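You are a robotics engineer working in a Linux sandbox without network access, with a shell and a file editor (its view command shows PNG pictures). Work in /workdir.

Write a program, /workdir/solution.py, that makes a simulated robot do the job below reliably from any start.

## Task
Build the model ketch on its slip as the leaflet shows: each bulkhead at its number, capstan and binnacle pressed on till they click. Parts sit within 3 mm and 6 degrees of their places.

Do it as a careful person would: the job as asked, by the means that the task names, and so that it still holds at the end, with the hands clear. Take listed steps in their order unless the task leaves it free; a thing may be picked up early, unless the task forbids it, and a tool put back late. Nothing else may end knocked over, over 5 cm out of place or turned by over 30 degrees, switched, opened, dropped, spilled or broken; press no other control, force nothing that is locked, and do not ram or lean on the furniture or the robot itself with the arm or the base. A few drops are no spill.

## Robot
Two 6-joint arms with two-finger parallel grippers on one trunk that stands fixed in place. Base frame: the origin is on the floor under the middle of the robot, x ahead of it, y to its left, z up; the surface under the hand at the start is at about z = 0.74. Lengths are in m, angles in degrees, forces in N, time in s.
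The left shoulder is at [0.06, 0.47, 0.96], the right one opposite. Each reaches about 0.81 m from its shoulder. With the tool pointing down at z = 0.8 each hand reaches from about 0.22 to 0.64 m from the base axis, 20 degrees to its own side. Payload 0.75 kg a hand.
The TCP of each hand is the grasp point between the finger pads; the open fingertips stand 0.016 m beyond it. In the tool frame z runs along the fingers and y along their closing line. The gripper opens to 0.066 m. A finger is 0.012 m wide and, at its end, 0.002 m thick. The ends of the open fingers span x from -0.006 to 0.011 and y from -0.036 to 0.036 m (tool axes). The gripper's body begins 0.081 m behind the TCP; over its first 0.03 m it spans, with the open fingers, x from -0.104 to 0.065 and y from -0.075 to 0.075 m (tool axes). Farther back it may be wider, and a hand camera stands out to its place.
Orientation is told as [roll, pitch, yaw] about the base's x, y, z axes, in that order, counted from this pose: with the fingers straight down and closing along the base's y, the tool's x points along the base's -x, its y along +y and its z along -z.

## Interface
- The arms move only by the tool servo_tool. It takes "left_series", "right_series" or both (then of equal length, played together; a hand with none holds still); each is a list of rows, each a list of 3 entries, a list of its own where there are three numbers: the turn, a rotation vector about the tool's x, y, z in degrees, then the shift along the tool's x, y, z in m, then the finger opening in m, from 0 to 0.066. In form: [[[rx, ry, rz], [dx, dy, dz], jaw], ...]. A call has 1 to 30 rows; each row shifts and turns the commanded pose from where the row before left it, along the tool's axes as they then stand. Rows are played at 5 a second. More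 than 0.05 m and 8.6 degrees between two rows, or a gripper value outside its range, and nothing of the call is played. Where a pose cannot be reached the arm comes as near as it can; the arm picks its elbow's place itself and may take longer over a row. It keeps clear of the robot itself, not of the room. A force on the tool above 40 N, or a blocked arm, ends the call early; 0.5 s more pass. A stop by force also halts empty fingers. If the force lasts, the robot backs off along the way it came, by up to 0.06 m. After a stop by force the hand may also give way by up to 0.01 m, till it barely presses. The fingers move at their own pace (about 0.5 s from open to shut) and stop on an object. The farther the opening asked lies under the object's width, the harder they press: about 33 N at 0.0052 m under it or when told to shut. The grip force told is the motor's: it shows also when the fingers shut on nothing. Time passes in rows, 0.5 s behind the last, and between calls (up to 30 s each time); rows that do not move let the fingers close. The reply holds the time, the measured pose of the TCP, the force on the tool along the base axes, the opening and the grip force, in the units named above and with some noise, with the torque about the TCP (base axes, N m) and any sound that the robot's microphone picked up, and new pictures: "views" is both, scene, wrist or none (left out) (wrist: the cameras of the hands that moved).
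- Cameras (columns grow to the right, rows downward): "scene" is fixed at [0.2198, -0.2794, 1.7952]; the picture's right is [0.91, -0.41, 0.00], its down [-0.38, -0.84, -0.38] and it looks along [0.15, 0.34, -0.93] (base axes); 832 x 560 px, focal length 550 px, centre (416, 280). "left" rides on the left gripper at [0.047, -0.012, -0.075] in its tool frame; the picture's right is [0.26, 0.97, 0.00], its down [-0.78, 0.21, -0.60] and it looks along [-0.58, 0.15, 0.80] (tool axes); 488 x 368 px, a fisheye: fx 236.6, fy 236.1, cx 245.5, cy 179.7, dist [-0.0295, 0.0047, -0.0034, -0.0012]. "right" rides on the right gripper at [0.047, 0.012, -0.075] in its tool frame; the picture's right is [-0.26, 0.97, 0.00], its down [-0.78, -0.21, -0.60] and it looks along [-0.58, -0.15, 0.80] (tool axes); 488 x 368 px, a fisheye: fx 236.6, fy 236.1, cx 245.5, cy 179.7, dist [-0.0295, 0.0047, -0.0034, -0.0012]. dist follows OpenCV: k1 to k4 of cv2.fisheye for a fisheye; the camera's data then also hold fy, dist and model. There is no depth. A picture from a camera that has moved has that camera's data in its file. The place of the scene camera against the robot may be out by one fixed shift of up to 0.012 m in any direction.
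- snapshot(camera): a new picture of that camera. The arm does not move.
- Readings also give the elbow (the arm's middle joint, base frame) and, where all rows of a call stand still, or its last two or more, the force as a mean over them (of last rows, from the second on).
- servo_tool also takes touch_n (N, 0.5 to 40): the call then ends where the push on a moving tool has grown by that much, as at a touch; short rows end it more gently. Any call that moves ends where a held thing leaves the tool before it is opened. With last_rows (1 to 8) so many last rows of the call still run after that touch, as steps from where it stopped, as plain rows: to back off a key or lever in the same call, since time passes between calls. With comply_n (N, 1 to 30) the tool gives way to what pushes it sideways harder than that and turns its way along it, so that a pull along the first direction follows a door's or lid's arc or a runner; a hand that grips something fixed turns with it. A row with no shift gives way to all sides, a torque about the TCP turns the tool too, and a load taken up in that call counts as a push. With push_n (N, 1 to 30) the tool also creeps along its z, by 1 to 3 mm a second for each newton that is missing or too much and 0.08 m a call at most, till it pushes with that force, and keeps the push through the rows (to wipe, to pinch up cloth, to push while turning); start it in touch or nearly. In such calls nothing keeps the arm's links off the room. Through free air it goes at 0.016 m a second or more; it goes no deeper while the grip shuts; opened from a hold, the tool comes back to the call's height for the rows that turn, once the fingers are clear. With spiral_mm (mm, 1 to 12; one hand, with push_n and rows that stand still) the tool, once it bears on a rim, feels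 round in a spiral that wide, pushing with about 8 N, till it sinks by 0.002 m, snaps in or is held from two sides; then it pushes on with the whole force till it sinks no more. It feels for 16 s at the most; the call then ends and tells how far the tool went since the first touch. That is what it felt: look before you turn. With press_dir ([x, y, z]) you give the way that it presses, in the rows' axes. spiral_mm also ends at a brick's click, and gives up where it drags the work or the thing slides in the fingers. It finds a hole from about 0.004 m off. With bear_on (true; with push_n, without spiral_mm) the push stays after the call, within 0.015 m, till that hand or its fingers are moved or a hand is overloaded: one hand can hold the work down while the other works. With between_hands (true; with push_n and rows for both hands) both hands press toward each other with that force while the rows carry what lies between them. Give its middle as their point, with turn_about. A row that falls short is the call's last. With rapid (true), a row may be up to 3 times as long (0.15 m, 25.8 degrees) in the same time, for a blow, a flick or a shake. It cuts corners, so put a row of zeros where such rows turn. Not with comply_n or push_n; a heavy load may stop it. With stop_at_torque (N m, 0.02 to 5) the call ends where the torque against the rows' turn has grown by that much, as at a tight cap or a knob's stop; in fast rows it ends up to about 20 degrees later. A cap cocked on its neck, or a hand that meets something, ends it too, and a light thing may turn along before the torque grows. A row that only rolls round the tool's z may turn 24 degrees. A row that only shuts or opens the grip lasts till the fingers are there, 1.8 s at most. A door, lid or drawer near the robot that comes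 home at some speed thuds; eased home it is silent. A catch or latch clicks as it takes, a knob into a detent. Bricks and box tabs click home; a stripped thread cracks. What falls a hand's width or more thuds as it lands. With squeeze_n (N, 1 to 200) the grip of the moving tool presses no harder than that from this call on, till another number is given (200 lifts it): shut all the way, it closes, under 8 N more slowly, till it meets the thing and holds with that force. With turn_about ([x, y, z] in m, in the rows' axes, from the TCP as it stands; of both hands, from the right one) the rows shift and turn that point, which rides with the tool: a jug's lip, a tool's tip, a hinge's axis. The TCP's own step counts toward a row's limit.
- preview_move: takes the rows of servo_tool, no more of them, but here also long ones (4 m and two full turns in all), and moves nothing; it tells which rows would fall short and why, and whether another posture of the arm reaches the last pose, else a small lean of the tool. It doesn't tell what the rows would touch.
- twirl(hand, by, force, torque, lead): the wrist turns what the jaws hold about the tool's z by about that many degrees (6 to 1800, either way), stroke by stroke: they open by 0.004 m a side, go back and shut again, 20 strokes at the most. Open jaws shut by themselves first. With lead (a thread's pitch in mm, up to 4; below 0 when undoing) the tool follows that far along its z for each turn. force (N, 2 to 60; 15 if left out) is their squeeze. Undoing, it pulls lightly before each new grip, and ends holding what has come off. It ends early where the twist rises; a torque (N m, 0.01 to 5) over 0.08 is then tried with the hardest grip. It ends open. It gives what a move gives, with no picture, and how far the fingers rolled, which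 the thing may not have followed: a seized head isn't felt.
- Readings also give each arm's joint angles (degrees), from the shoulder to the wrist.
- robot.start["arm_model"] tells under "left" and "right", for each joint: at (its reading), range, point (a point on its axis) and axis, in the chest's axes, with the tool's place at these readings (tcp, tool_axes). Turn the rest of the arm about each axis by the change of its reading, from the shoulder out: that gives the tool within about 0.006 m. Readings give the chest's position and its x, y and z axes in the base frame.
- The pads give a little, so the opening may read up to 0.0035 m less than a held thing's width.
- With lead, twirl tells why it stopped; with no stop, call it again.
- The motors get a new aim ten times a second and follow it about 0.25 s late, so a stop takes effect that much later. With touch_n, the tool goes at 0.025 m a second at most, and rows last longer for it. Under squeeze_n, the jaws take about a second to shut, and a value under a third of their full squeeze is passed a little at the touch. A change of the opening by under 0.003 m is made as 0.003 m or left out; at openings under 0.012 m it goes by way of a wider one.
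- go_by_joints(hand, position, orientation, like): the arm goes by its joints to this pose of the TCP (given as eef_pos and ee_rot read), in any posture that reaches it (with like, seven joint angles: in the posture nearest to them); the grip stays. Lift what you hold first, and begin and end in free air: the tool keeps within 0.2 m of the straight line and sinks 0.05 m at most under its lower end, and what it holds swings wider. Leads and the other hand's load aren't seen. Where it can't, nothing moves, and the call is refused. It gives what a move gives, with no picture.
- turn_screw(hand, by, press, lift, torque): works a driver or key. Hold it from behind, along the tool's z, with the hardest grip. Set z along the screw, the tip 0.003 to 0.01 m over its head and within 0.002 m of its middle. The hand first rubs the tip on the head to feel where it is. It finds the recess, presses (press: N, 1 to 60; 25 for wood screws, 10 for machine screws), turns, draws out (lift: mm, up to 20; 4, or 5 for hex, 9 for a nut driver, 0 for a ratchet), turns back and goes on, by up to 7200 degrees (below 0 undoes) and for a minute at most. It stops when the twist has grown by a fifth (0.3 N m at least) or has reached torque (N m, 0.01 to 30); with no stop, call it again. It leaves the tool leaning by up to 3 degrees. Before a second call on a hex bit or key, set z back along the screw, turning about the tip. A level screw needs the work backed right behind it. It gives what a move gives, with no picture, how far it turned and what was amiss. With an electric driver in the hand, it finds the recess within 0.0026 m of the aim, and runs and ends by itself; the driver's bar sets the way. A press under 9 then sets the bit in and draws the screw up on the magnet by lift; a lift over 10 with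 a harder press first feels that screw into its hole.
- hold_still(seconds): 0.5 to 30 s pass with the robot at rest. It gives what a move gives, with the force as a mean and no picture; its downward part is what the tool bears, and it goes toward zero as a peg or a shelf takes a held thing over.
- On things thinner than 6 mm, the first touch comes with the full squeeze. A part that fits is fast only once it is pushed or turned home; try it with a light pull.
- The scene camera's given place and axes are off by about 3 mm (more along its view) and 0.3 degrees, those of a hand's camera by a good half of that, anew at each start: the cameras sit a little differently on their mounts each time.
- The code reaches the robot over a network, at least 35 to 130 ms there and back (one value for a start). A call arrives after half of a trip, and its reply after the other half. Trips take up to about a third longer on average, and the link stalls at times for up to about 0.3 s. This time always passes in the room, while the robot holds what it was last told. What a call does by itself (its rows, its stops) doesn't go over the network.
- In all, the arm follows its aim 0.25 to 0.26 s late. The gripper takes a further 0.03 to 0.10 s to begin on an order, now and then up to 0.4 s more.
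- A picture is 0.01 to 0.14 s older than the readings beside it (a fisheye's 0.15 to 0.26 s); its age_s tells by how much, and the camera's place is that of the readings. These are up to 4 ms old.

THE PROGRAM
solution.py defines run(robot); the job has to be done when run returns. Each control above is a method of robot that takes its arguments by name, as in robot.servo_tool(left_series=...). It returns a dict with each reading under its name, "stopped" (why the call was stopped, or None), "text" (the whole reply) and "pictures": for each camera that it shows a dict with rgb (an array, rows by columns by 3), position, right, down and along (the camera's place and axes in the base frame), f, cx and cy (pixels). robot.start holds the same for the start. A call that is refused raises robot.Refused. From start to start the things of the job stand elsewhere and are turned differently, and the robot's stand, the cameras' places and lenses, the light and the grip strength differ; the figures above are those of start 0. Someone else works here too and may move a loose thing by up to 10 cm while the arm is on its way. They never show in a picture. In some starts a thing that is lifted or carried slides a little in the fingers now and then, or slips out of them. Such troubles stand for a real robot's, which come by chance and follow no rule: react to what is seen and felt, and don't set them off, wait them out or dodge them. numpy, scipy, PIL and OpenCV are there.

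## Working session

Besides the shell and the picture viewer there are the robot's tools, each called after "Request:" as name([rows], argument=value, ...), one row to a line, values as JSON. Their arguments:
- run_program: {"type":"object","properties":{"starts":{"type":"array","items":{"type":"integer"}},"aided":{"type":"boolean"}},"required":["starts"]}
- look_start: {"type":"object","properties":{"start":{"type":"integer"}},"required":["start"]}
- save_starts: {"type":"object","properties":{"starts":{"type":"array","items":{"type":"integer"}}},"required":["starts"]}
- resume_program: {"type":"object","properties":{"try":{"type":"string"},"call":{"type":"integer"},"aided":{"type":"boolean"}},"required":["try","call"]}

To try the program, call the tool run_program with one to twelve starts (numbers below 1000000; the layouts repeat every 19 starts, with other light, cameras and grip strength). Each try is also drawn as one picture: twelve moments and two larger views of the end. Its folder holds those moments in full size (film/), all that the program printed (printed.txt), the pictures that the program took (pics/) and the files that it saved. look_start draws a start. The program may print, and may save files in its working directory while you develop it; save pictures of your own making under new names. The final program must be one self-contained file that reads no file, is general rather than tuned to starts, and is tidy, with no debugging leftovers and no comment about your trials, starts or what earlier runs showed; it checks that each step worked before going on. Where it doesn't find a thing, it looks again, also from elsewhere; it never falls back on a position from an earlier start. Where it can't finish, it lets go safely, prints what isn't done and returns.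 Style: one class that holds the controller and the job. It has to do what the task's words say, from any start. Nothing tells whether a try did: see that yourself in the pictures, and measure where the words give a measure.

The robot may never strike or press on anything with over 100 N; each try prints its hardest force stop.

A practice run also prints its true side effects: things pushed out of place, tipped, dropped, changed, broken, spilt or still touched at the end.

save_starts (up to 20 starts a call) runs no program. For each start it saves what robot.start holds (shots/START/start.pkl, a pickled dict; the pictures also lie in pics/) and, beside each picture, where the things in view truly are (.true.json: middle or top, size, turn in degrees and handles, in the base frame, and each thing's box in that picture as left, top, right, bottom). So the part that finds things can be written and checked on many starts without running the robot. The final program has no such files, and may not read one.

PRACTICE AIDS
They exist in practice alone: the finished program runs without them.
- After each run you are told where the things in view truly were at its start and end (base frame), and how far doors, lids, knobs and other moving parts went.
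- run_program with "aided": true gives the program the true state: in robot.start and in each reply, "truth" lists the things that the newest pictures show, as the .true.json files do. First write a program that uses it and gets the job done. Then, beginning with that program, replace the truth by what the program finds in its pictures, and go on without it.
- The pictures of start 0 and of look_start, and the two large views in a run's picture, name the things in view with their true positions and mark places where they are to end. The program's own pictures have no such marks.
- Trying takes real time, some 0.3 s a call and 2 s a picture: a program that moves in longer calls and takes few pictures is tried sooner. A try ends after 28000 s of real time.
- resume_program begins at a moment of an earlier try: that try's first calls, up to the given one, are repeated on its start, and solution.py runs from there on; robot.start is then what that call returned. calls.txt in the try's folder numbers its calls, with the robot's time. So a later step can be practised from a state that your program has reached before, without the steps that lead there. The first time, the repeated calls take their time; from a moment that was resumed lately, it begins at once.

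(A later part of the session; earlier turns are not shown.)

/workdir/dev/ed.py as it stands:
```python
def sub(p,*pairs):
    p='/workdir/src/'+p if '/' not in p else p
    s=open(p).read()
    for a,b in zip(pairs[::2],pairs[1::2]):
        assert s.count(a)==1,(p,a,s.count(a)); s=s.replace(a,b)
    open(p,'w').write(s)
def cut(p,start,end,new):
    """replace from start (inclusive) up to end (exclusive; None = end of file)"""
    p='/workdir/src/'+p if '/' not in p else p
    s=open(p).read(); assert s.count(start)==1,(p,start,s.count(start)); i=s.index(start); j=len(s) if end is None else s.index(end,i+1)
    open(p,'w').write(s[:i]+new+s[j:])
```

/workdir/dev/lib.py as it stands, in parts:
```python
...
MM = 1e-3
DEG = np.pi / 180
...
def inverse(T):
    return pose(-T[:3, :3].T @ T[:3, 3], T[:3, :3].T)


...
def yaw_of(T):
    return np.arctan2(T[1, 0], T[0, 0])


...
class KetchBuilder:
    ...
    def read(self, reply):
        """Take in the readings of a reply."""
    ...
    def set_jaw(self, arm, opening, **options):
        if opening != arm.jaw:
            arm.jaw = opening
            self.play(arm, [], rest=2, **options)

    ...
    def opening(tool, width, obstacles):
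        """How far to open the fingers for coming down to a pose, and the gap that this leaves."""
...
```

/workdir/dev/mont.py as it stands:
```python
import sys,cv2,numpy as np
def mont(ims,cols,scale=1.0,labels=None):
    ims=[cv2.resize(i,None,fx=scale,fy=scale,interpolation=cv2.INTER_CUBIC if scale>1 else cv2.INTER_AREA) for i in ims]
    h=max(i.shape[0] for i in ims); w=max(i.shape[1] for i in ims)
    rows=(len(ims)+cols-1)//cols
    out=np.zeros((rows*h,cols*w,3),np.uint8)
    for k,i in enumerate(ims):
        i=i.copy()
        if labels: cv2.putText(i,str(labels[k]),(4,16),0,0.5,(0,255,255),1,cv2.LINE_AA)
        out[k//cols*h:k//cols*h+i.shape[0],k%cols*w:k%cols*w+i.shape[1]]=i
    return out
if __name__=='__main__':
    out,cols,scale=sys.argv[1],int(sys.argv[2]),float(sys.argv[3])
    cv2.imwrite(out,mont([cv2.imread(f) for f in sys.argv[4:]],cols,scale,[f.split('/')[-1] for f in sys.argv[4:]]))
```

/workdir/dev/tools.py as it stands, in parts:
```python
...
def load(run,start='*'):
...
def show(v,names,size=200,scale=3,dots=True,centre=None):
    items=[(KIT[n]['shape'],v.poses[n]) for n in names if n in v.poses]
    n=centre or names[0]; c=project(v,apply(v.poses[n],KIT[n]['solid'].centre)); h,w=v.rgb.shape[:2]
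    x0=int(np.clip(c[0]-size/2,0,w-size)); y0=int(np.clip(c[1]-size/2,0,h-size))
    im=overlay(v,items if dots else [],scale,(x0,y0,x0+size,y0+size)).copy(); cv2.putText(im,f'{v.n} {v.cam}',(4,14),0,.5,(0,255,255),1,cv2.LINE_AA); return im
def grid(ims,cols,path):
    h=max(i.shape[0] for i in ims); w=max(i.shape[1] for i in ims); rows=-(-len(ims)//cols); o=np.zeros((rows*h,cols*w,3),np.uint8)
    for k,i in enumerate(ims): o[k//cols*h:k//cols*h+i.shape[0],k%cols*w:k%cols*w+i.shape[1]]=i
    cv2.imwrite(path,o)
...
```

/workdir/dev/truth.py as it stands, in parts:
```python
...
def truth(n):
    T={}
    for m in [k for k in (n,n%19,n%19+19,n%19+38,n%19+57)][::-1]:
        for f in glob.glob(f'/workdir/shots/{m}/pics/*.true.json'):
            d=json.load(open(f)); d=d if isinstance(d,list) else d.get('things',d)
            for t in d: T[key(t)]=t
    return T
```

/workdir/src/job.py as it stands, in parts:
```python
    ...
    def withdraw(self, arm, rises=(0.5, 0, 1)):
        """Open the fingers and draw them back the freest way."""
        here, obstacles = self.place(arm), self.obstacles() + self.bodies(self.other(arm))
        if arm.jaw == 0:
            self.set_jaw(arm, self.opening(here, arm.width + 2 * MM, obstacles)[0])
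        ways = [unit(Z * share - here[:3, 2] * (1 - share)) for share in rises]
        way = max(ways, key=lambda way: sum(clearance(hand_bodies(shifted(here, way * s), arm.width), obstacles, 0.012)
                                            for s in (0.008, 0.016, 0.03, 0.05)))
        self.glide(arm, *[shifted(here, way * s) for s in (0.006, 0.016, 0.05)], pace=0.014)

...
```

```bash
cd /workdir && cat > dev/p1.py <<'EOF'
from ed import *
sub('job.py',"        if arm.jaw == 0:\n            self.set_jaw(arm, self.opening(here","        if arm.jaw == 0 and arm.width > 2 * MM:\n            self.set_jaw(arm, self.opening(here")
EOF
cd dev && PYTHONPATH=. python3 p1.py; cd ..; grep -n "arm.jaw == 0" src/*.py; awk -F'[][]' '$2>=679 && $2<=790' runs/047_start304/steps.txt | cut -c1-190 | head -150
```

```text
src/job.py:65:        if arm.jaw == 0 and arm.width > 2 * MM:
[679]    see left slip 0.61/181 ok 0.2mm 0.1deg
[679]    see left deck 0.78/184 ok 0.1mm 0.0deg
[679]    see right slip 0.71/25 ok 0.1mm 0.0deg
[679]    see right deck 0.77/222 ok 0.8mm 0.1deg
[679]    see left cabin 0.75/192 ok 0.3mm 0.3deg
[679]    see right cabin 0.95/90 ok 0.1mm 0.1deg
[679] MOUNTED cabin [-0.  -0.  -0.3] [ 0.2 -0.3 -0. ] sim 1039 cpu 151 rss 413
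[679] == checkpoint dinghy
[679] plan_carry dinghy -> [None inf] 0.1s
[679] plan_pick dinghy -> [None inf] 4.5s
[679] plan_clearing dinghy -> [tall mast [right 11 49]] 0.2s
[679] take right tall mast 11 49
[679] travel right (0.589 -0.312 0.873 y68 t65)
[679] travel left arr
[680] == checkpoint stuck680
[680] TROUBLE RuntimeError('no free way for the right arm')
[680] recover
[680] plan_carry dinghy -> [None inf] 0.1s
[680] plan_pick dinghy -> [None inf] 4.3s
[680] plan_clearing dinghy -> [tall mast [right 0 51]] 0.2s
[680] take right tall mast 0 51
[680] travel right (0.589 -0.312 0.873 y-112 t65)
[684]    see right board 0.98/45 ok 0.4mm 0.1deg
[684]    see right tall mast 0.85/162 ok 1.5mm 0.2deg
[686]       step [-0.4 -0.7 12.4] [-0.2 -0.1 -0.2] lag -1.0 F [-11.7, 0.3, 5.1] w 23.8
[687]       step [ 0.5 -0.8  7.8] [-0.2 -0.  -0.2] lag -1.5 F [-11.7, -0.9, 4.9] w 23.8
[688]       step [ 1.2 -0.9  4.3] [-0.3 -0.1 -0.3] lag -0.9 F [-10.3, -1.4, 4.7] w 23.8
[689]       step [ 1.2 -0.9  0.6] [-0.4 -0.2 -0.5] lag -0.6 F [-7.7, -0.2, 5.5] w 23.8
[690]       step [ 1.6 -0.4  0.6] [-0.4 -0.4 -0.4] lag 0.4 F [-5.7, -0.6, 4.8] w 23.8
[691]       step [ 1.9 -0.3  0.7] [-0.4 -0.7 -0.5] lag 1.5 F [2.0, -1.2, 3.6] w 23.8
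[692]       step [ 0.9 -0.1 -0.2] [-0.4 -0.7 -0.4] lag 1.8 F [3.8, -1.2, 3.5] w 23.8
[694] set_aside right
[694] plan_relay right tall mast (0.012 0.000 0.075 y0 t65) 0.01 arr -> [(0.310 -0.124 0.756 y120 t90) 2.51] 3.1s
[694] put_down right tall mast (0.310 -0.124 0.756 y120 t90)
[694] travel right (0.347 -0.190 0.808 y120 t25)
[698]       step [ 0.9 -0.2  9.2] [-0.1 -0.4  0. ] lag 1.8 F [2.7, 1.0, 4.2] w 8.3
[699]       step [ 0.8 -0.5  5.4] [-0.1 -0.4 -0.1] lag 1.1 F [2.6, 0.9, 4.3] w 8.3
[700]       step [ 0.2 -0.9  2.4] [-0.3 -0.3 -0.1] lag 1.2 F [0.1, -0.3, 4.8] w 8.3
[701]       step [ 0.5 -0.7 -0. ] [-0.3 -0.2 -0.3] lag 1.7 F [-0.9, -1.4, 6.5] w 8.3
[702]       step [ 0.6 -0.5 -0.3] [-0.2 -0.4 -0.1] lag 4.5 F [-2.0, -4.2, 11.7] w 8.5
[703]       step [ 1.3  0.1 -0.5] [-0.1 -0.5 -0.3] lag 7.1 F [-3.1, -7.4, 18.8] w 8.5
[703] let_go right None
[704] withdraw right
[706] plan_carry dinghy -> [None inf] 0.2s
[706] plan_pick dinghy -> [[right 1 41 (0.000 0.000 0.000 y0 t0)] 1.14] 1.8s
[706] take right dinghy 1 41 (0.000 0.000 0.000 y0 t0)
[706] travel right (0.626 -0.259 0.818 y1 t19)
[710]    see right board 0.77/82 ok 2.9mm 0.5deg
[710]    see right dinghy 0.94/147 ok 0.7mm 1.1deg
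[712]       step [ 0.3 -0.9 12.1] [-0.1 -0.2 -0.2] lag 1.9 F [3.6, 1.9, 4.1] w 61.9
[713]       step [-0.3 -1.1  8.7] [-0.1 -0.2 -0.3] lag 2.5 F [3.3, 1.1, 4.8] w 61.9
[714]       step [-2.  -2.3  0.4] [-0.3  0.3 -0.4] lag -1.8 F [-9.1, -4.7, 4.5] w 61.9
[715] TROUBLE RuntimeError('the fingers missed the dinghy')
[715] recover
[715] withdraw right
[717] overview
[717] travel right arr
[721] examine rec dinghy rec (0.646 -0.248 0.750 y-159 t0)
[721] look arr [dinghy] []
[721] travel right arr
[724]    see right board 0.61/132 ok 0.3mm 0.1deg
[724] look arr [dinghy] [arr]
[724] travel right arr
[726]    see right board 0.67/141 ok 0.5mm 0.1deg
[726]    see right dinghy 0.83/70 ok 0.8mm 1.3deg
[726] found dinghy (0.658 -0.249 0.740 y28 t1) [ 3.7  8.1 -0.2] 4s
[726] plan_carry dinghy -> [[right 1 77] 5.85] 0.2s
[726] take right dinghy 1 77
[726] travel right (0.650 -0.253 0.814 y-151 t25)
[728]    see right board 0.71/110 ok 0.3mm 0.0deg
[728]    see right dinghy 0.87/135 ok 0.9mm 2.0deg
[730]       step [-1.8 -0.6  8.1] [-0.   0.6  0.1] lag -2.0 F [-17.3, -5.8, 4.2] w 32.9
[731]       step [-1.3 -0.8  3.4] [-0.1  0.7  0.1] lag -2.6 F [-18.7, -4.4, 4.1] w 32.9
[732]       step [-0.6 -0.7 -0.2] [-0.2  0.8  0.1] lag -2.4 F [-16.3, -3.9, 4.8] w 32.9
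[733] REPLY servo_tool stopped in row 2 (right hand): the held thing left the tool; the commanded pose is now the measured one ['stopped in row 2 (right hand): the held thing left the tool; 
[733] TROUBLE RuntimeError('the right arm stopped short: stopped in row 2 (right hand): the held thing left the tool; the commanded pose is now the measured one')
[733] recover
[734] withdraw right
[736] plan_carry dinghy -> [[right 0 77] 6.23] 0.2s
[736] plan_pick dinghy -> [[right 0 77 (0.000 0.000 0.000 y0 t0)] 3.24] 1.8s
[736] take right dinghy 0 77
[736] travel right (0.650 -0.253 0.815 y-151 t25)
[740]    see right board 0.83/97 ok 0.3mm 0.1deg
[740]    see right dinghy 0.47/133 BAD 1.9mm 0.2deg
[740]    see right dinghy 0.83/129 ok 11.7mm 1.4deg
[742]       step [-1.4 -0.8  8.9] [-0.1  0.3  0.1] lag -1.2 F [-6.5, -1.9, 3.5] w 39.0
[743]       step [-2.  -0.9  2.3] [-0.3  0.8  0.1] lag -3.6 F [-18.7, -4.7, 4.6] w 39.0
[744]       step [ 0.2 -0.3 -0.2] [-0.2  0.6  0.1] lag -3.5 F [-19.5, -6.1, 4.0] w 39.0
[745] REPLY servo_tool stopped in row 2 (right hand): the held thing left the tool; the commanded pose is now the measured one ['stopped in row 2 (right hand): the held thing left the tool; 
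[745] TROUBLE RuntimeError('the right arm stopped short: stopped in row 2 (right hand): the held thing left the tool; the commanded pose is now the measured one')
[745] recover
[746] withdraw right
[748] plan_carry dinghy -> [None inf] 0.2s
[748] plan_pick dinghy -> [[right 0 79 (-0.001 0.003 -0.001 y17 t21)] 7.26] 2.9s
[748] plan_clearing dinghy -> None 0.1s
[748] take right dinghy 0 79 (-0.001 0.003 -0.001 y17 t21)
[748] travel right (0.658 -0.248 0.815 y-170 t35)
[752]    see right board 0.69/65 ok 1.9mm 0.4deg
[752]    see right dinghy 0.70/135 ok 2.1mm 0.4deg
[754]       step [-0.6 -0.2 12.3] [-0.2  0.4 -0.1] lag -2.0 F [-14.1, -6.0, 4.6] w 39.0
[755]       step [-0.1  0.5  7.3] [ 0.   0.2 -0.2] lag -3.0 F [-14.1, -5.8, 5.0] w 39.0
[756]       step [0.  0.5 3.4] [-0.1  0.3 -0.1] lag -2.9 F [-14.2, -6.8, 4.7] w 39.0
[757]       step [0.6 0.7 1.8] [ 0.1  0.  -0. ] lag -0.7 F [-7.9, -3.3, 5.8] w 39.0
[758]       step [1.4 0.6 1.1] [ 0.2 -0.2 -0. ] lag 0.8 F [-2.3, 0.6, 4.9] w 39.0
[759]       step [1.5 0.2 0. ] [ 0.2 -0.3 -0.1] lag 1.1 F [5.1, 2.9, 3.2] w 39.0
[760] TROUBLE RuntimeError('the fingers missed the dinghy')
[760] recover
[761] withdraw right
[763] overview
[763] travel right arr
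[766] look arr
[766] travel right arr
[769]    see right board 0.81/80 ok 0.3mm 0.1deg
[769] examine rec dinghy rec (0.669 -0.239 0.750 y-12 t0)
[769] look arr [dinghy] []
[769] travel right arr
[771]    see right board 0.62/140 ok 0.9mm 0.1deg
[771] look arr [dinghy] [arr]
[771] travel right arr
[774]    see right board 0.83/78 ok 0.7mm 0.2deg
[774] examine rec dinghy rec (0.681 -0.238 0.750 y-154 t0)
[774] look arr [dinghy] []
[774] travel right arr
[777]    see right board 0.63/165 ok 1.3mm 0.2deg
[777] look arr [dinghy] [arr]
[777] travel right arr
[780]    see right board 0.80/75 ok 0.6mm 0.2deg
[780] examine rec dinghy rec (0.668 -0.254 0.766 y79 t0)
[780] look arr [dinghy] []
[780] travel right arr
[782]    see right board 0.65/179 ok 0.4mm 0.1deg
[782] look arr [dinghy] [arr]
[782] travel right arr
[784]    see right board 0.82/89 ok 2.1mm 0.2deg
[784]    see right dinghy 0.59/77 ok 0.8mm 0.3deg
[784] found dinghy (0.692 -0.237 0.752 y-161 t11) [ 3.7  9.7 -4. ] 11s
[784] plan_carry dinghy -> [None inf] 0.0s
[784] plan_pick dinghy -> [None inf] 1.2s
[784] plan_clearing dinghy -> None 0.1s
[784] TROUBLE LookupError('no way to take the dinghy')
[784] recover
[784] overview
[784] travel right arr
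[787] look arr
[787] travel right arr
[789]    see right board 0.79/70 ok 0.3mm 0.1deg
[789] examine rec dinghy rec (0.669 -0.240 0.766 y4 t0)
[789] look arr [dinghy] []
[789] travel right arr
```

```bash
cd /workdir && for d in runs/*_start*; do s=${d##*start}; if [ $((s % 19)) -eq 0 ] && [ -f $d/log.txt ] && grep -q "dinghy" $d/log.txt; then echo "== $d"; grep -E "dinghy|tall mast" $d/log.txt | grep -vE "^\[[0-9]+\] (==|examine)" | cut -c1-170 | tail -14; fi; done | tail -70
```

```text
[297] plan_carry dinghy -> [None inf] 0.0s
[297] plan_carry dinghy -> [None inf] 0.0s
[297] plan_pick dinghy -> [[right 0 78 (-0.000 -0.000 0.001 y5 t4)] 5.99] 3.2s
[297] FAILED dinghy [ 237.5 -331.9 -101.2] [ 0.1 -2.4  5. ] sim 603 cpu 232
== runs/031_start0
[42] found dinghy (0.629 -0.258 0.748 y-88 t25) [3.5 8.3 2.3] 4s
[633] plan_carry dinghy -> [None inf] 0.1s
[633] plan_carry dinghy -> [None inf] 0.1s
[633] plan_pick dinghy -> [[right 0 68 (0.002 -0.005 0.002 y7 t27)] 6.93] 1.8s
[642] TROUBLE RuntimeError('the fingers missed the dinghy')
[654] found dinghy (0.655 -0.269 0.742 y145 t4) [3.2 8.4 1.5] 4s
[654] plan_carry dinghy -> [[right 0 26] 4.35] 0.3s
[654] plan_carry dinghy -> [[right 0 26] 4.35] 0.3s
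[693] MOUNTED dinghy [0.1 0.1 0.6] [ 0.   0.1 -0.1] sim 1114 cpu 137
[758] plan_carry tall mast -> [[right 7 44] 1.29] 0.3s
[803] MOUNTED tall mast [ 0.1 -0.3  0.9] [ 0.1 -0.1 -0. ] sim 1303 cpu 169
== runs/034_start209
[42] found dinghy (0.629 -0.257 0.747 y91 t24) [3.3 8.6 1. ] 4s
[46] ERRORS slip=6 rack=6 board=8 b1=6 b2=7 b3=6 b4=7 b5=6 b6=6 b7=7 deck=8 capstan=7 binnacle=9 cabin=5 dinghy=9 short mast=9 tall mast=10
== runs/036_start228
[675] found dinghy (0.657 -0.272 0.742 y168 t1) [1.5 8.1 1.8] 5s
[675] plan_carry dinghy -> [None inf] 0.5s
[675] plan_pick dinghy -> [[right 0 80 (0.003 -0.003 -0.000 y16 t19)] 6.84] 3.8s
[684] TROUBLE RuntimeError('the fingers missed the dinghy')
[695] found dinghy (0.682 -0.298 0.742 y-49 t6) [2.6 8.8 2.2] 6s
[695] plan_carry dinghy -> [None inf] 0.2s
[695] plan_pick dinghy -> [None inf] 2.0s
[695] TROUBLE LookupError('no way to take the dinghy')
[703] found dinghy (0.682 -0.298 0.742 y-49 t7) [2.2 8.9 1.9] 6s
[703] plan_carry dinghy -> [None inf] 0.2s
[703] plan_pick dinghy -> [None inf] 1.9s
[703] TROUBLE LookupError('no way to take the dinghy')
[703] FAILED dinghy [ 361.2 -368.7 -101.7] [-1.6 -6.7 38. ] sim 1583 cpu 222
[757] UNDONE ['the dinghy is not in its place', 'the short mast is not in its place', 'the tall mast is not in its place']
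== runs/037_start228
[698] plan_carry dinghy -> [None inf] 0.1s
[698] plan_pick dinghy -> [[right 0 41 (0.000 0.000 0.000 y0 t0)] 1.58] 0.8s
[710] plan_relay right dinghy (0.000 -0.009 0.013 y90 t45) 0.05 arr -> [(0.404 -0.440 0.747 y90 t33) 25.40] 1.2s
[710] plan_detour right dinghy (0.000 -0.009 0.013 y90 t45) 0.05 -> None 2.6s
[710] plan_relay right dinghy (0.000 -0.009 0.013 y90 t45) 0.05 arr -> [(0.404 -0.440 0.747 y90 t33) 25.40] 1.2s
[710] put_down right dinghy (0.404 -0.440 0.747 y90 t33)
[730] found dinghy (0.401 -0.441 0.741 y-92 t1) [5.7 3.8 1.2] 4s
[730] plan_carry dinghy -> [[right 1 9] 1.43] 0.3s
[770] MOUNTED dinghy [0.2 0.  0.5] [0.  0.1 0.1] sim 1652 cpu 104
[859] found tall mast (0.402 -0.318 0.753 y-151 t88) [2.6 6.5 0.8] 4s
[859] plan_carry tall mast -> [[right 0 75] 2.86] 1.4s
[881] found tall mast (0.399 -0.302 0.753 y-151 t88) [2.  6.7 0.9] 4s
[881] plan_carry tall mast -> [[right 0 79] 2.94] 1.5s
[925] MOUNTED tall mast [-0.1  0.2  0.4] [ 0.4 -0.1 -0. ] sim 1914 cpu 149
== runs/038_start247
[41] found dinghy (0.636 -0.259 0.759 y-82 t61) [0.2 6.4 2.6] 4s
[270] UNDONE ['the bulkhead 3 is not in its place', 'the bulkhead 4 is not in its place', 'the bulkhead 5 is not in its place', 'the bulkhead 6 is not in its place', 'the
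== runs/045_start19
[41] found dinghy (0.630 -0.259 0.747 y91 t24) [3.9 6.7 1.2] 3s
[45] ERRORS slip=6 rack=7 board=6 b1=7 b2=8 b3=6 b4=8 b5=7 b6=7 b7=8 deck=3 capstan=7 binnacle=7 cabin=5 dinghy=8 short mast=8 tall mast=8
== runs/047_start304
[748] plan_clearing dinghy -> None 0.1s
[760] TROUBLE RuntimeError('the fingers missed the dinghy')
[784] found dinghy (0.692 -0.237 0.752 y-161 t11) [ 3.7  9.7 -4. ] 11s
[784] plan_carry dinghy -> [None inf] 0.0s
[784] plan_pick dinghy -> [None inf] 1.2s
[784] plan_clearing dinghy -> None 0.1s
[784] TROUBLE LookupError('no way to take the dinghy')
[794] found dinghy (0.691 -0.234 0.741 y20 t3) [ 3.1 10.1  1. ] 4s
[794] plan_carry dinghy -> [None inf] 0.1s
[794] plan_pick dinghy -> [None inf] 2.2s
[794] plan_clearing dinghy -> None 0.1s
[794] TROUBLE LookupError('no way to take the dinghy')
[794] FAILED dinghy [ 364.9 -307.8 -103.1] [  3.    1.5 -74.2] sim 1373 cpu 300 rss 433
[840] UNDONE ['the dinghy is not in its place', 'the short mast is not in its place', 'the tall mast is not in its place']
```

```bash
cd /workdir/dev && cat c51.py; python3 c51.py 047_start304 dinghy | head -40; cat tools.py; cat c98.py
```

```text
import pickle,sys,numpy as np
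sys.path[:0]=['/workdir/dev']
from tools import *
S=pickle.load(open(f'../runs/{sys.argv[1]}/shots.pkl','rb'))
names=sys.argv[2].split(','); last={}
for s in S:
    for n in names:
        t=s['truth'].get(n)
        if t is None: continue
        v=np.r_[np.array(t['centre'])*1000,t.get('yaw',0)]
        if n not in last or np.abs(v-last[n]).max()>2: print(s['n'],s['cam'],n,v.round()); last[n]=v
5 scene dinghy [ 629. -266.  753.  -90.]
721 scene dinghy [ 654. -257.  748. -151.]
740 right dinghy [ 665. -254.  748. -150.]
752 right dinghy [ 671. -251.  748. -147.]
766 scene dinghy [ 688. -245.  748. -161.]
import sys,pickle,json,time
sys.path[:0]=['/workdir/src','/workdir/dev']
from lib import *
from mont import mont

np.set_printoptions(precision=3,suppress=True,linewidth=170)
def rectify(view,T,u,v,level,axes=(X,Y,Z),res=5,grid=10):
    """T: object pose in camera frame; u,v ranges in mm; v runs upward"""
    uu,vv=np.meshgrid(np.arange(u[0],u[1],1/res),np.arange(v[1],v[0],-1/res))
    P=(uu[...,None]*axes[0]+vv[...,None]*axes[1]+level*axes[2])*MM
    px=project(view,apply(T,P)).astype(np.float32)
    im=cv2.remap(view.rgb[:,:,::-1],px,None,cv2.INTER_CUBIC)
    return im
def gridify(im,u,v,res,grid=10):
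    im=np.ascontiguousarray(im.astype(np.uint8));o=im.copy()
    for a in range(int(np.ceil(u[0]/grid))*grid,int(u[1]),grid):
        x=int(round((a-u[0])*res));cv2.line(o,(x,0),(x,im.shape[0]),(255,255,0),1)
    for a in range(int(np.ceil(v[0]/grid))*grid,int(v[1]),grid):
        y=int(round((v[1]-a)*res));cv2.line(o,(0,y),(im.shape[1],y),(255,255,0),1)
    im=cv2.addWeighted(im,.7,o,.3,0)
    for a in range(int(np.ceil(u[0]/grid))*grid,int(u[1]),grid):
        cv2.putText(im,str(a),(int((a-u[0])*res)+1,12),0,.38,(255,0,255),1,cv2.LINE_AA)
    for a in range(int(np.ceil(v[0]/grid))*grid,int(v[1]),grid):
        cv2.putText(im,str(a),(1,int((v[1]-a)*res)-1),0,.38,(255,0,255),1,cv2.LINE_AA)
    return im
def overlay(view,items,scale=2,crop=None,spacing=3.0):
    im=cv2.resize(view.rgb[:,:,::-1],None,fx=scale,fy=scale,interpolation=cv2.INTER_CUBIC)
    for k,(sh,T) in enumerate(items):
        e=edge_points(view,sh,T,[o for j,o in enumerate(items) if j!=k],spacing=spacing,apart=0)
        for p in e.pixels:
            cv2.circle(im,tuple(((p+.5)*scale*16-8).astype(int)),16,[(0,255,0),(255,0,255),(255,255,0),(0,0,255)][k%4],-1,cv2.LINE_AA,4)
    if crop is not None:
        x0,y0,x1,y1=[int(c*scale) for c in crop]; im=im[max(y0,0):y1,max(x0,0):x1]
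    return im
def bundle(make,par,obs,free,iters=4,reach=2,verbose=True,spacing=3.0,fixpose=False):
    """obs: list of Record(view,pose[,others]); make(par)->shape; per-view free pose; shared shape parameters"""
    for it in range(iters):
        sh=make(par);alt=[make({**par,k:par[k]+0.02}) for k in free]
        H=np.eye(len(free))/3.0**2;g=np.zeros(len(free));back=[];res=[]
        for o in obs:
            v=o.view;T=o.pose
            e=edge_points(v,sh,T,getattr(o,'others',()),spacing,apart=min(3.0,1.1*spacing))
            if len(e.points)<8: back.append(None);continue
            off,w=find_edges(v,e.pixels,e.normal,reach);w=w/(1+(off/(0.25*reach))**2)**2
            seen=apply(T,e.points);Jp=edge_rows(v,T,e.points,e.normal);G=Jp[:,:3]
            pt=lambda s:s.a[e.edge]+e.share[:,None]*(s.b-s.a)[e.edge]
            Js=np.stack([np.sum(((pt(a)-e.points)@T[:3,:3].T)*G,1)/0.02 for a in alt],1) if free else np.zeros((len(w),0))
            A=Jp.T@(Jp*w[:,None])+np.diag([1e4]*3+[1e2]*3)*(1e9 if fixpose else 1);B=Jp.T@(Js*w[:,None]);b=Jp.T@(w*off)
            if hasattr(o,'prior'): W=np.diag(.5**2/o.sigma**2);A=A+W;b=b+W@difference(o.prior,T)
            Ai=np.linalg.inv(A);H+=Js.T@(Js*w[:,None])-B.T@Ai@B;g+=Js.T@(w*off)-B.T@Ai@b;back.append((Ai,B,b));res.append(off[w>0.1])
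        d=np.linalg.solve(H,g)
        for k,x in zip(free,d): par[k]+=x
        for o,bk in zip(obs,back):
            if bk: o.pose=nudged(o.pose,bk[0]@(bk[2]-bk[1]@d))
    res=np.concatenate(res)
    if verbose: print('rms %.3f n %d'%(res.std(),len(res)),' '.join('%s=%.2f(%.2f)'%(k,par[k],s*.3) for k,s in zip(free,np.sqrt(np.diag(np.linalg.inv(H))))))
    return par
# finger mask from the per-pixel maximum over many pictures
def still_mask(S):
    m=np.percentile(np.array([s['pic']['rgb'].max(2) for s in S]),85,axis=0)<105
    return m
from kin import rpy,fk,ik,qread
def finger_screen(w):
    ps=[]
    for s in(-1,1):
        for pts in ([(x,y,h) for h,xs,ys in((-21,(-4,8),(-1,3)),(0,(-12,11),(0,11)),(30,(-26,17),(2,27)),(48,(-31,19),(3,31))) for x in xs for y in ys],
                    [(x,y,h) for h,xs in((29,(10,18)),(38,(10,28)),(50,(10,28)),(58,(10,23))) for x in xs for y in(3,31)],
                    [(x,y,h) for x in(-28,23) for y in(4,32) for h in(46,80)]):
            ps.append(screen([(x,s*(y+w/2/MM),-h) for x,y,h in pts]))
    ps.append(screen([(x,y,-h) for x in(-38,25) for y in(-76,76) for h in(69,100)]))
    return join(*ps)
def hand_view(s):
    v=make_view(s['pic']);h=s['cam'];r=s['rep']
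    v.tool=inverse(v.pose)@pose(r[h+'_eef_pos'],rpy(*r[h+'_ee_rot']));v.w=r[h+'_width']
    v.screens=[(finger_screen(v.w),v.tool)]
    return v
def show_mask(v):
    px=np.stack(np.meshgrid(np.arange(488),np.arange(368)),-1).reshape(-1,2)
    sh,T=v.screens[0];B=inverse(T)
    m=hidden(sh,B[:3,3],apply(B,pixel_rays(v,px)*.5)).reshape(368,488)
    im=v.rgb[:,:,::-1].copy();im[m&(cv2.erode(m.astype(np.uint8),np.ones((3,3)))==0)]=(0,255,0);return im
CAL={('005_start7','left'):([1.94,-0.824,0.262,-4.808,0.376,2.711],[0.92,0.256,1.525,0.176,0.021,0.124])}
def calibrated(run,s):
    v=hand_view(s);h=s['cam'];d=pickle.load(open(f'/workdir/runs/{run}/log.pkl','rb'))[0][1];am=d['arm_model'][h]
    M=inverse(pose(np.array(am['tcp'])+[0,0,.96],np.array(am['tool_axes'])))@make_view(d['pictures'][h]).told
    t=v.told@inverse(M);v.q=ik(h,t[:3,3],t[:3,:3]);v.M=M
    if (run,h) in CAL:
        o,m=map(np.array,CAL[run,h]);v.pose=pose(*fk(h,v.q+o*DEG))@nudged(M,np.r_[m[:3]*MM,m[3:]*DEG])
    return v
class Replay:
    def __init__(s,run): s.start=pickle.load(open(f'/workdir/runs/{run}/log.pkl','rb'))[0][1]
def replay_view(K,s):
    K.read(s['rep']);cam=K.scene if s['cam']=='scene' else K.arms[s['cam']].camera
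    v=K.take_view(cam,s['pic']);K.set_screens(v);return v
KIT=None
def load(run,start='*'):
    import glob
    global KIT
    KIT=KIT or make_kit()
    out=[]
    for s in pickle.load(open(glob.glob(f'/workdir/runs/{run:03d}_start{start}')[0]+'/shots.pkl','rb')):
        v=Record(**s); v.smooth=cv2.GaussianBlur(v.rgb.astype(np.float32),(0,0),.6)
        v.maps={}
        if run<=15 and hasattr(v,'poses'): v.poses={k:v.pose@T for k,T in v.poses.items()}; v.hands={k:(w,v.pose@T,h) for k,(w,T,h) in v.hands.items()}
        v.screens=[(hand_screen(round(w,3),n==v.cam),T) for n,(w,T,_) in getattr(v,'hands',{}).items()]; out.append(v)
    return out
def show(v,names,size=200,scale=3,dots=True,centre=None):
    items=[(KIT[n]['shape'],v.poses[n]) for n in names if n in v.poses]
    n=centre or names[0]; c=project(v,apply(v.poses[n],KIT[n]['solid'].centre)); h,w=v.rgb.shape[:2]
    x0=int(np.clip(c[0]-size/2,0,w-size)); y0=int(np.clip(c[1]-size/2,0,h-size))
    im=overlay(v,items if dots else [],scale,(x0,y0,x0+size,y0+size)).copy(); cv2.putText(im,f'{v.n} {v.cam}',(4,14),0,.5,(0,255,255),1,cv2.LINE_AA); return im
def grid(ims,cols,path):
    h=max(i.shape[0] for i in ims); w=max(i.shape[1] for i in ims); rows=-(-len(ims)//cols); o=np.zeros((rows*h,cols*w,3),np.uint8)
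    for k,i in enumerate(ims): o[k//cols*h:k//cols*h+i.shape[0],k%cols*w:k%cols*w+i.shape[1]]=i
    cv2.imwrite(path,o)
def restore(path):
    K=KetchBuilder.__new__(KetchBuilder); n,st=pickle.load(open(path,'rb')); vars(K).update(st)
    for nm,k in make_kit().items():
        vars(K.things[nm]).update(k)
        for f in('pressed','snags','picks'): vars(K.things[nm]).setdefault(f,0)
    for b in(K.slip,K.rack): vars(b).setdefault('home',K.place(b))
    return K
from tools import *
V=[v for v in load(47,304) if 666<=v.n<=770]
print([(v.n,v.cam) for v in V])
ims=[]
for v in V[:12]:
    im=cv2.resize(v.rgb[:,:,::-1],(450,340)).copy(); cv2.putText(im,f'{v.n} {v.cam}',(4,14),0,.5,(0,255,255),1,cv2.LINE_AA); ims.append(im)
grid(ims,4,'/workdir/v/a.png')
```

```bash
cd /workdir && sed -n 1,126p src/arm.py
```

```text
# ---------------------------------------------------------------- arms
# Six joints, counted as on the right arm. Lengths of the hand's parts are in mm, h running back from the TCP.

JOINT_AXES = (Z, Y, Y, Z, Y, Z)
LINKS = np.array([(0, 0, 0), (0.05955, 0, 0.3), (0, 0, 0.3), (0, 0, 0), (0, 0, 0), (0, 0, 0.1997)])
JOINT_LOW, JOINT_HIGH = np.array([(-120, -50, 27, -150, 14, -168), (120, 68, 150, 150, 120, 168)]) * DEG
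STIFFNESS = np.array([43, 265, 227, 10.4, 37, 10.4])
REST = np.array([0, -32, 120, 0, 85, 0]) * DEG
UPRIGHT = np.array([0, -14, 105, 0, 85, 0]) * DEG
ASIDE = np.array([-110, 20, 64, 0, 85, 0]) * DEG
WIDEST = 0.066
FINGERTIP = 17 * MM
PADS = pose(Z * 0.01)
IN_HAND = (1.3 * MM, 0.8 * MM, 1.3 * MM), (DEG, 2 * DEG, 1.5 * DEG), PADS[:3, 3]
FINGERS_DOWN = np.diag([-1.0, 1.0, -1.0])


def arm_frames(shoulder, q):
    """A point on each joint's axis, the axes, and the poses of the upper arm, the forearm and the tool."""
    place, axes, links = shoulder, np.eye(3), []
    for angle, axis, link in zip(q, JOINT_AXES, LINKS):
        axes = axes @ turn(axis * angle)
        links.append(pose(place, axes))
        place = place + axes @ link
    return Record(points=np.array([T[:3, 3] for T in links]), upper=links[1], forearm=links[3], tool=pose(place, axes),
                  axes=np.array([T[:3, :3] @ axis for T, axis in zip(links, JOINT_AXES)]))


def solve_joints(shoulder, tools):
    """The joint angles for poses of the tool, elbow up; the arm is stretched toward a pose that is too far."""
    x, y, z = np.moveaxis(tools[..., :3, 3] - tools[..., :3, :3] @ LINKS[5] - shoulder, -1, 0)
    upper, fore, crook = np.linalg.norm(LINKS[1]), LINKS[2, 2], np.arctan2(LINKS[1, 0], LINKS[1, 2])
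    span = np.clip(np.sqrt(x * x + y * y + z * z), 0.05, upper + fore - 1e-6)
    waist = np.arctan2(y, x)
    lean = np.arctan2(np.hypot(x, y), z) - crook - np.arccos((upper ** 2 + span ** 2 - fore ** 2) / (2 * upper * span))
    elbow = crook + np.arccos((span ** 2 - upper ** 2 - fore ** 2) / (2 * upper * fore))
    a, b, c = np.moveaxis(tools[..., :3, :3], (-2, -1), (0, 1))
    a, b = np.cos(waist) * a + np.sin(waist) * b, np.cos(waist) * b - np.sin(waist) * a
    a, c = np.cos(lean + elbow) * a - np.sin(lean + elbow) * c, np.cos(lean + elbow) * c + np.sin(lean + elbow) * a
    return np.stack([waist, lean, elbow, np.arctan2(b[2], a[2]), np.arccos(np.clip(c[2], -1, 1)),
                     np.arctan2(c[1], -c[0])], -1)


def joint_room(q):
    """How far the joints are from the ends of their working range."""
    return np.minimum(q - JOINT_LOW, JOINT_HIGH - q).min(-1)


def sweep(shoulder, q0, q1):
    """Roughly how far the hand's parts travel between two postures."""
    step = np.abs(q1 - q0)
    tools = [arm_frames(shoulder, q).tool[:3, 3] for q in (q0, (q0 + q1) / 2, q1)]
    return np.linalg.norm(np.diff(tools, axis=0), axis=1).sum() + 0.15 * np.linalg.norm(step)


def joint_leads(q):
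    """How far the motors' aim has to lie beyond the joints for them to move down and up their range."""
    heavy = np.sin(max(q[1], 0))
    return (np.array([-0.12, -1.7 - 1.7 * heavy, -0.7, -0.15, -0.15, -0.15]) * DEG,
            np.array([0.15, -0.05 - 0.4 * heavy, -0.05, 0.15, 0.15, 0.15]) * DEG)


def read_pose(place, angles):
    return pose(place, Rotation.from_euler('xyz', angles, degrees=True).as_matrix() @ FINGERS_DOWN)


def hand_blocks(opening):
    """Convex blocks that cover the fingers and the gripper's body, in the tool's frame."""
    def hull(*sections):
        return np.array([(x, y, -h) for h, xs, ys in sections for x in xs for y in ys], float)

    finger = [hull((-17.5, (-4, 7), (0, 2.5)), (0, (-10, 10), (0, 9.5)), (30, (-24, 15), (3, 25)), (46, (-29, 17), (5, 30))),
              hull((31, (10, 17), (4, 30)), (39, (10, 27), (4, 30)), (50, (10, 27), (4, 30)), (57, (10, 22), (4, 30))),
              hull((46, (-29, 22), (5, 31)), (76, (-21, 21), (5, 31)))]
    fingers = [(points + Y * opening / 2 / MM) * (1, side, 1) for points in finger for side in (-1, 1)]
    body = [hull((near, xs, (-half, half)), (far, xs, (-half, half))) for near, far, xs, half in (
        (71, 100, (-37, 25), 75), (68, 100, (25, 66), 36), (100, 135, (-37, 25), 37), (83, 130, (-104, -35), 25),
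        (135, 230, (-35, 35), 35))]
    return fingers + body


JOINT_OFFSETS = np.array([1.2, 1.0, 1.0, 3.0, 2.0, 3.0]) * DEG
JOINT_WOBBLE = np.array([0.06, 0.08, 0.1, 0.2, 0.2, 0.2]) * DEG
HAND_CAMERA_ERROR = np.repeat([0.12 * MM, 0.08 * DEG], 3)
SCENE_CAMERA_ERROR = np.repeat([2.5 * MM, 0.4 * DEG], 3)


@lru_cache(maxsize=64)
def hand_screen(opening, own):
    """What a hand hides from its own camera, or from another."""
    blocks = hand_blocks(opening)[:7] if own else hand_blocks(opening)
    margin = 1.5 if own else 3.0
    corners = margin * np.array([(x, y, z) for x in (-1, 1) for y in (-1, 1) for z in (-1, 1)])
    return join(*[screen((points[:, None] + corners).reshape(-1, 3)) for points in blocks])


def hand_solids():
    blocks = [block(points) for points in hand_blocks(0)]
    return solid(blocks[0:6:2]), solid(blocks[1:6:2]), solid(blocks[6:], 8 * MM), solid(FOREARM.blocks, 12 * MM)


FOREARM = box(-36, 36, -36, 36, -330, 30)
UPPER_LINK = join(box(-22, 80, -42, 42, 250, 330), box(-12, 12, -22, 22, 0, 250))
HAND = hand_solids()
UPPER_ARM = solid(box(-22, 85, -50, 50, 170, 325).blocks, 20 * MM)
STAND = solid(join(box(-230, 185, -610, 610, 700, 850), *[box(-60, 165, y - 105, y + 105, 850, 890) for y in (-470, 470)]).blocks, 12 * MM)
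UNSEEN = solid(join(box(150, 1000, -800, 800, 700, 950), box(-300, 1000, 635, 700, 700, 1500)).blocks, 0.05)


def hand_bodies(tool, opening):
    """The fingers and the gripper's body as (solid, pose)."""
    side = tool[:3, 1] * opening / 2
    return [(HAND[0], shifted(tool, -side)), (HAND[1], shifted(tool, side)), (HAND[2], tool)]


def way_in(tool, width):
    """The hand's bodies on the last of its way along the fingers to a thing so wide."""
    opening = min(width + 0.014, WIDEST)
    return [body for back in (0, 0.02, 0.04) for body in hand_bodies(tool @ pose(-Z * back), opening)]


def hands_gap(giver, held_width, taker, width):
    """How far the hands keep apart when one takes a thing from the other."""
    return clearance(way_in(taker, width), hand_bodies(giver, min(held_width + 0.014, WIDEST)), 0.012, 3 * MM)
```

```bash
cd /workdir/dev && cat > c99.py <<'EOF'
from tools import *
V=[v for v in load(47,304) if v.n in (710,724,726,728,740,784)]
print([(v.n,v.cam) for v in V])
ims=[show(v,['dinghy','board'],size=170,scale=3) for v in V]
grid(ims,3,'/workdir/v/a.png')
v=V[0]
for n in('dinghy','board','bench'): print(n,v.poses[n][:3,3],yaw_of(v.poses[n])/DEG)
print(inverse(v.poses['board'])@v.poses['dinghy'])
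print(v.truth['dinghy'])
print(list(V[-1].truth))
EOF
python3 c99.py
```

```text
[(710, 'right'), (724, 'right'), (726, 'right'), (728, 'right'), (740, 'right'), (784, 'right')]
dinghy [ 0.629 -0.259  0.748] -89.07182415021444
board [ 0.458 -0.234  0.74 ] 0.8309827451895062
bench [0.64  0.099 0.74 ] 0.3961643366433893
[[ 0.002  0.902  0.431  0.17 ]
 [-0.999 -0.014  0.033 -0.027]
 [ 0.036 -0.431  0.902  0.008]
 [ 0.     0.     0.     1.   ]]
{'name': 'dinghy', 'centre': [0.63, -0.266, 0.753], 'size': [0.047, 0.025, 0.016], 'yaw': -90.0, 'tilt': 25, 'foot_top_z': [0.74, 0.766]}
['slip', 'bulkhead 1', 'bulkhead 2', 'bulkhead 3', 'bulkhead 4', 'bulkhead 5', 'bulkhead 6', 'bulkhead 7', 'deck', 'cabin', 'dinghy', 'short mast', 'tall mast', 'capstan', 'binnacle', 'board', 'rack', 'leaflet', 'yellow cloth', 'teal club t-shirt']
```

View /workdir/v/a.png

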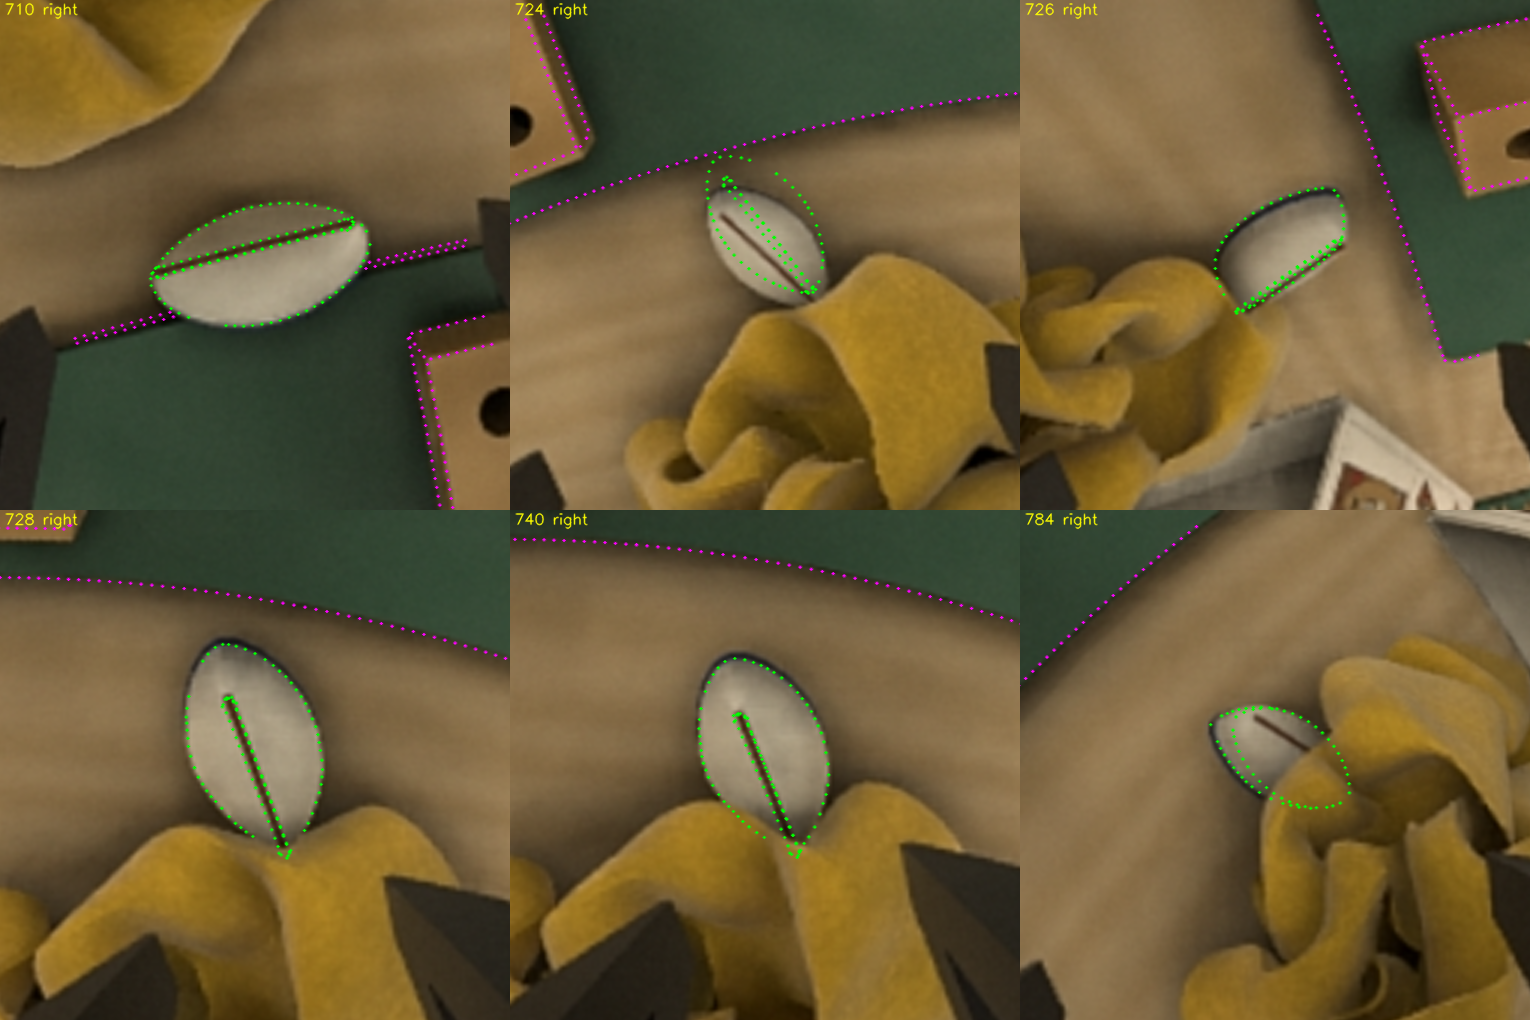

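```bash
cd /workdir && python3 - <<'EOF'
import re,glob,numpy as np
rows=[]
for f in sorted(glob.glob('runs/047_*/steps.txt')):
    L=open(f).read().split('\n')
    for i,l in enumerate(L):
        if re.match(r'\[\d+\] take ',l):
            j=i+1; last=None
            while j<len(L) and not (last and 'step' not in L[j]):
                if ' step ' in L[j]: last=L[j]
                j+=1
                if j<len(L) and 'TROUBLE' in L[j] and not last: break
            if last:
                v=[float(x) for x in re.search(r'step \[([^\]]*)\]',last).group(1).split()]
                rows.append((np.hypot(*v[:2]),v,l.split('] ')[1][:40],f[9:17]))
rows.sort(key=lambda r:-r[0])
print(len(rows),np.percentile([r[0] for r in rows],[50,75,90,97]))
for r in rows[:14]: print(r)
EOF
cat dev/m11.py; cat dev/m12.py
```

```text
147 [0.84852814 1.49487845 2.15370083 2.95809457]
(np.float64(3.6013886210738213), [3.6, -0.1, 6.6], 'take left binnacle 8 4', 'start301')
(np.float64(3.337663853655727), [-3.3, -0.5, -2.8], 'take right deck 0 49', 'start304')
(np.float64(3.0886890422961004), [-2.7, -1.5, -0.9], 'take right deck 0 5', 'start340')
(np.float64(3.047950130825634), [-2.0, -2.3, 0.4], 'take right dinghy 1 41 (0.000 0.000 0.00', 'start304')
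(np.float64(3.014962686336267), [-3.0, 0.3, -1.6], 'take right tall mast 11 44', 'start340')
(np.float64(2.8653097563788807), [-2.5, -1.4, -1.6], 'take right short mast 6 40', 'start340')
(np.float64(2.6172504656604803), [-2.6, 0.3, -2.4], 'take left bulkhead 4 0 6', 'start312')
(np.float64(2.6076809620810595), [-2.2, -1.4, -1.8], 'take right dinghy 0 13 (0.004 -0.002 -0.', 'start301')
(np.float64(2.5019992006393608), [-2.5, 0.1, -0.2], 'take right binnacle 0 83 (0.000 0.000 0.', 'start315')
(np.float64(2.4698178070456938), [-1.3, 2.1, -0.3], 'take left slip 0 20', 'start315')
(np.float64(2.420743687382041), [1.5, 1.9, -0.2], 'take right binnacle 8 67 (0.000 0.000 0.', 'start312')
(np.float64(2.420743687382041), [-1.9, -1.5, -0.3], 'take right dinghy 1 9', 'start312')
(np.float64(2.360084744241189), [-1.9, 1.4, -1.2], 'take left bulkhead 2 1 34', 'start301')
(np.float64(2.220360331117452), [-2.2, 0.3, -1.1], 'take right tall mast 11 44', 'start367')
def run(robot):
    d=Dev(robot)
    try:
        ok=d.persist(d.bench, lambda _: all(arm.calibrated for arm in d.arms.values()), lambda _: d.survey(), 14)
        d.overview()
        E={t.name:(d.middle(t)-d.robot.T[t.name]['centre'])/MM for t in [d.slip,d.rack,d.board]+d.parts if t.name in d.robot.T}
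        d.note('ERRORS',' '.join('%s=%.0f'%(n.replace('bulkhead ','b'),np.linalg.norm(e)) for n,e in E.items()))
        d.note('LOST',[t.name for t in d.things.values() if t.lost],'unseen',[t.name for t in d.parts if t.name not in E])
        M=d.rack.stock; k,j=linear_sum_assignment(M,maximize=True); B=d.board.stock
        d.note('STOCK',''.join(map(str,np.argsort(j)+1)),'min %.2f margin %.2f masts %.2f %.2f'%(M[k,j].min(),np.min([M[a,b]-np.delete(M[:,b],a).max() for a,b in zip(k,j)]),B[0,0]+B[1,1]-B[0,1]-B[1,0],min(B[0,0],B[1,1])))
    except Exception: d.note(traceback.format_exc())
    d.save(); print('\n'*3000)
class Drop(Dev):
    drop=None
    def follow(s,arm,path,**k):
        if arm.held and s.drop and s.drop[0]==arm.held.name and len(path)>4:
            s.drop[1]-=1
            if s.drop[1]<0:
                cut=max(2,int(len(path)*s.drop[2])); s.drop=None
                super().follow(arm,path[:cut],rest=0)
                s.note('DROP',arm.held.name,brief(s.place(arm.held)))
                arm.jaw=min(arm.width+.012,WIDEST); s.play(arm,[],rest=2); arm.jaw=0.; s.play(arm,[],rest=2)
                arm.aim,arm.synced=arm_frames(arm.shoulder,arm.q).tool,False
                raise RuntimeError('dropped')
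        super().follow(arm,path,**k)
def run(robot):
    d=Drop(robot)
    try:
        rng=np.random.default_rng(int(1e4*abs(robot.start['left_eef_pos'][0]+3*robot.start['right_eef_pos'][1]))+SEED)
        d.survey(); ok=[]
        ps=[d.parts[k] for k in (0,3,5,6)]; d.parts=ps+d.parts[7:]
        for p in ps:
            d.drop=[p.name,1,rng.uniform(.15,.8)]
            good=d.mount(p); ok.append((p.name,good))
            for a in d.arms.values():
                if a.held: d.persist(a.held,lambda q: not d.holder(q),lambda q: d.set_aside(d.holder(q)),4)
        d.note('UNDONE',[n for n,g in ok if not g])
    except Exception: d.note(traceback.format_exc())
    d.save(); print('\n'*3000)
SEED=0
```

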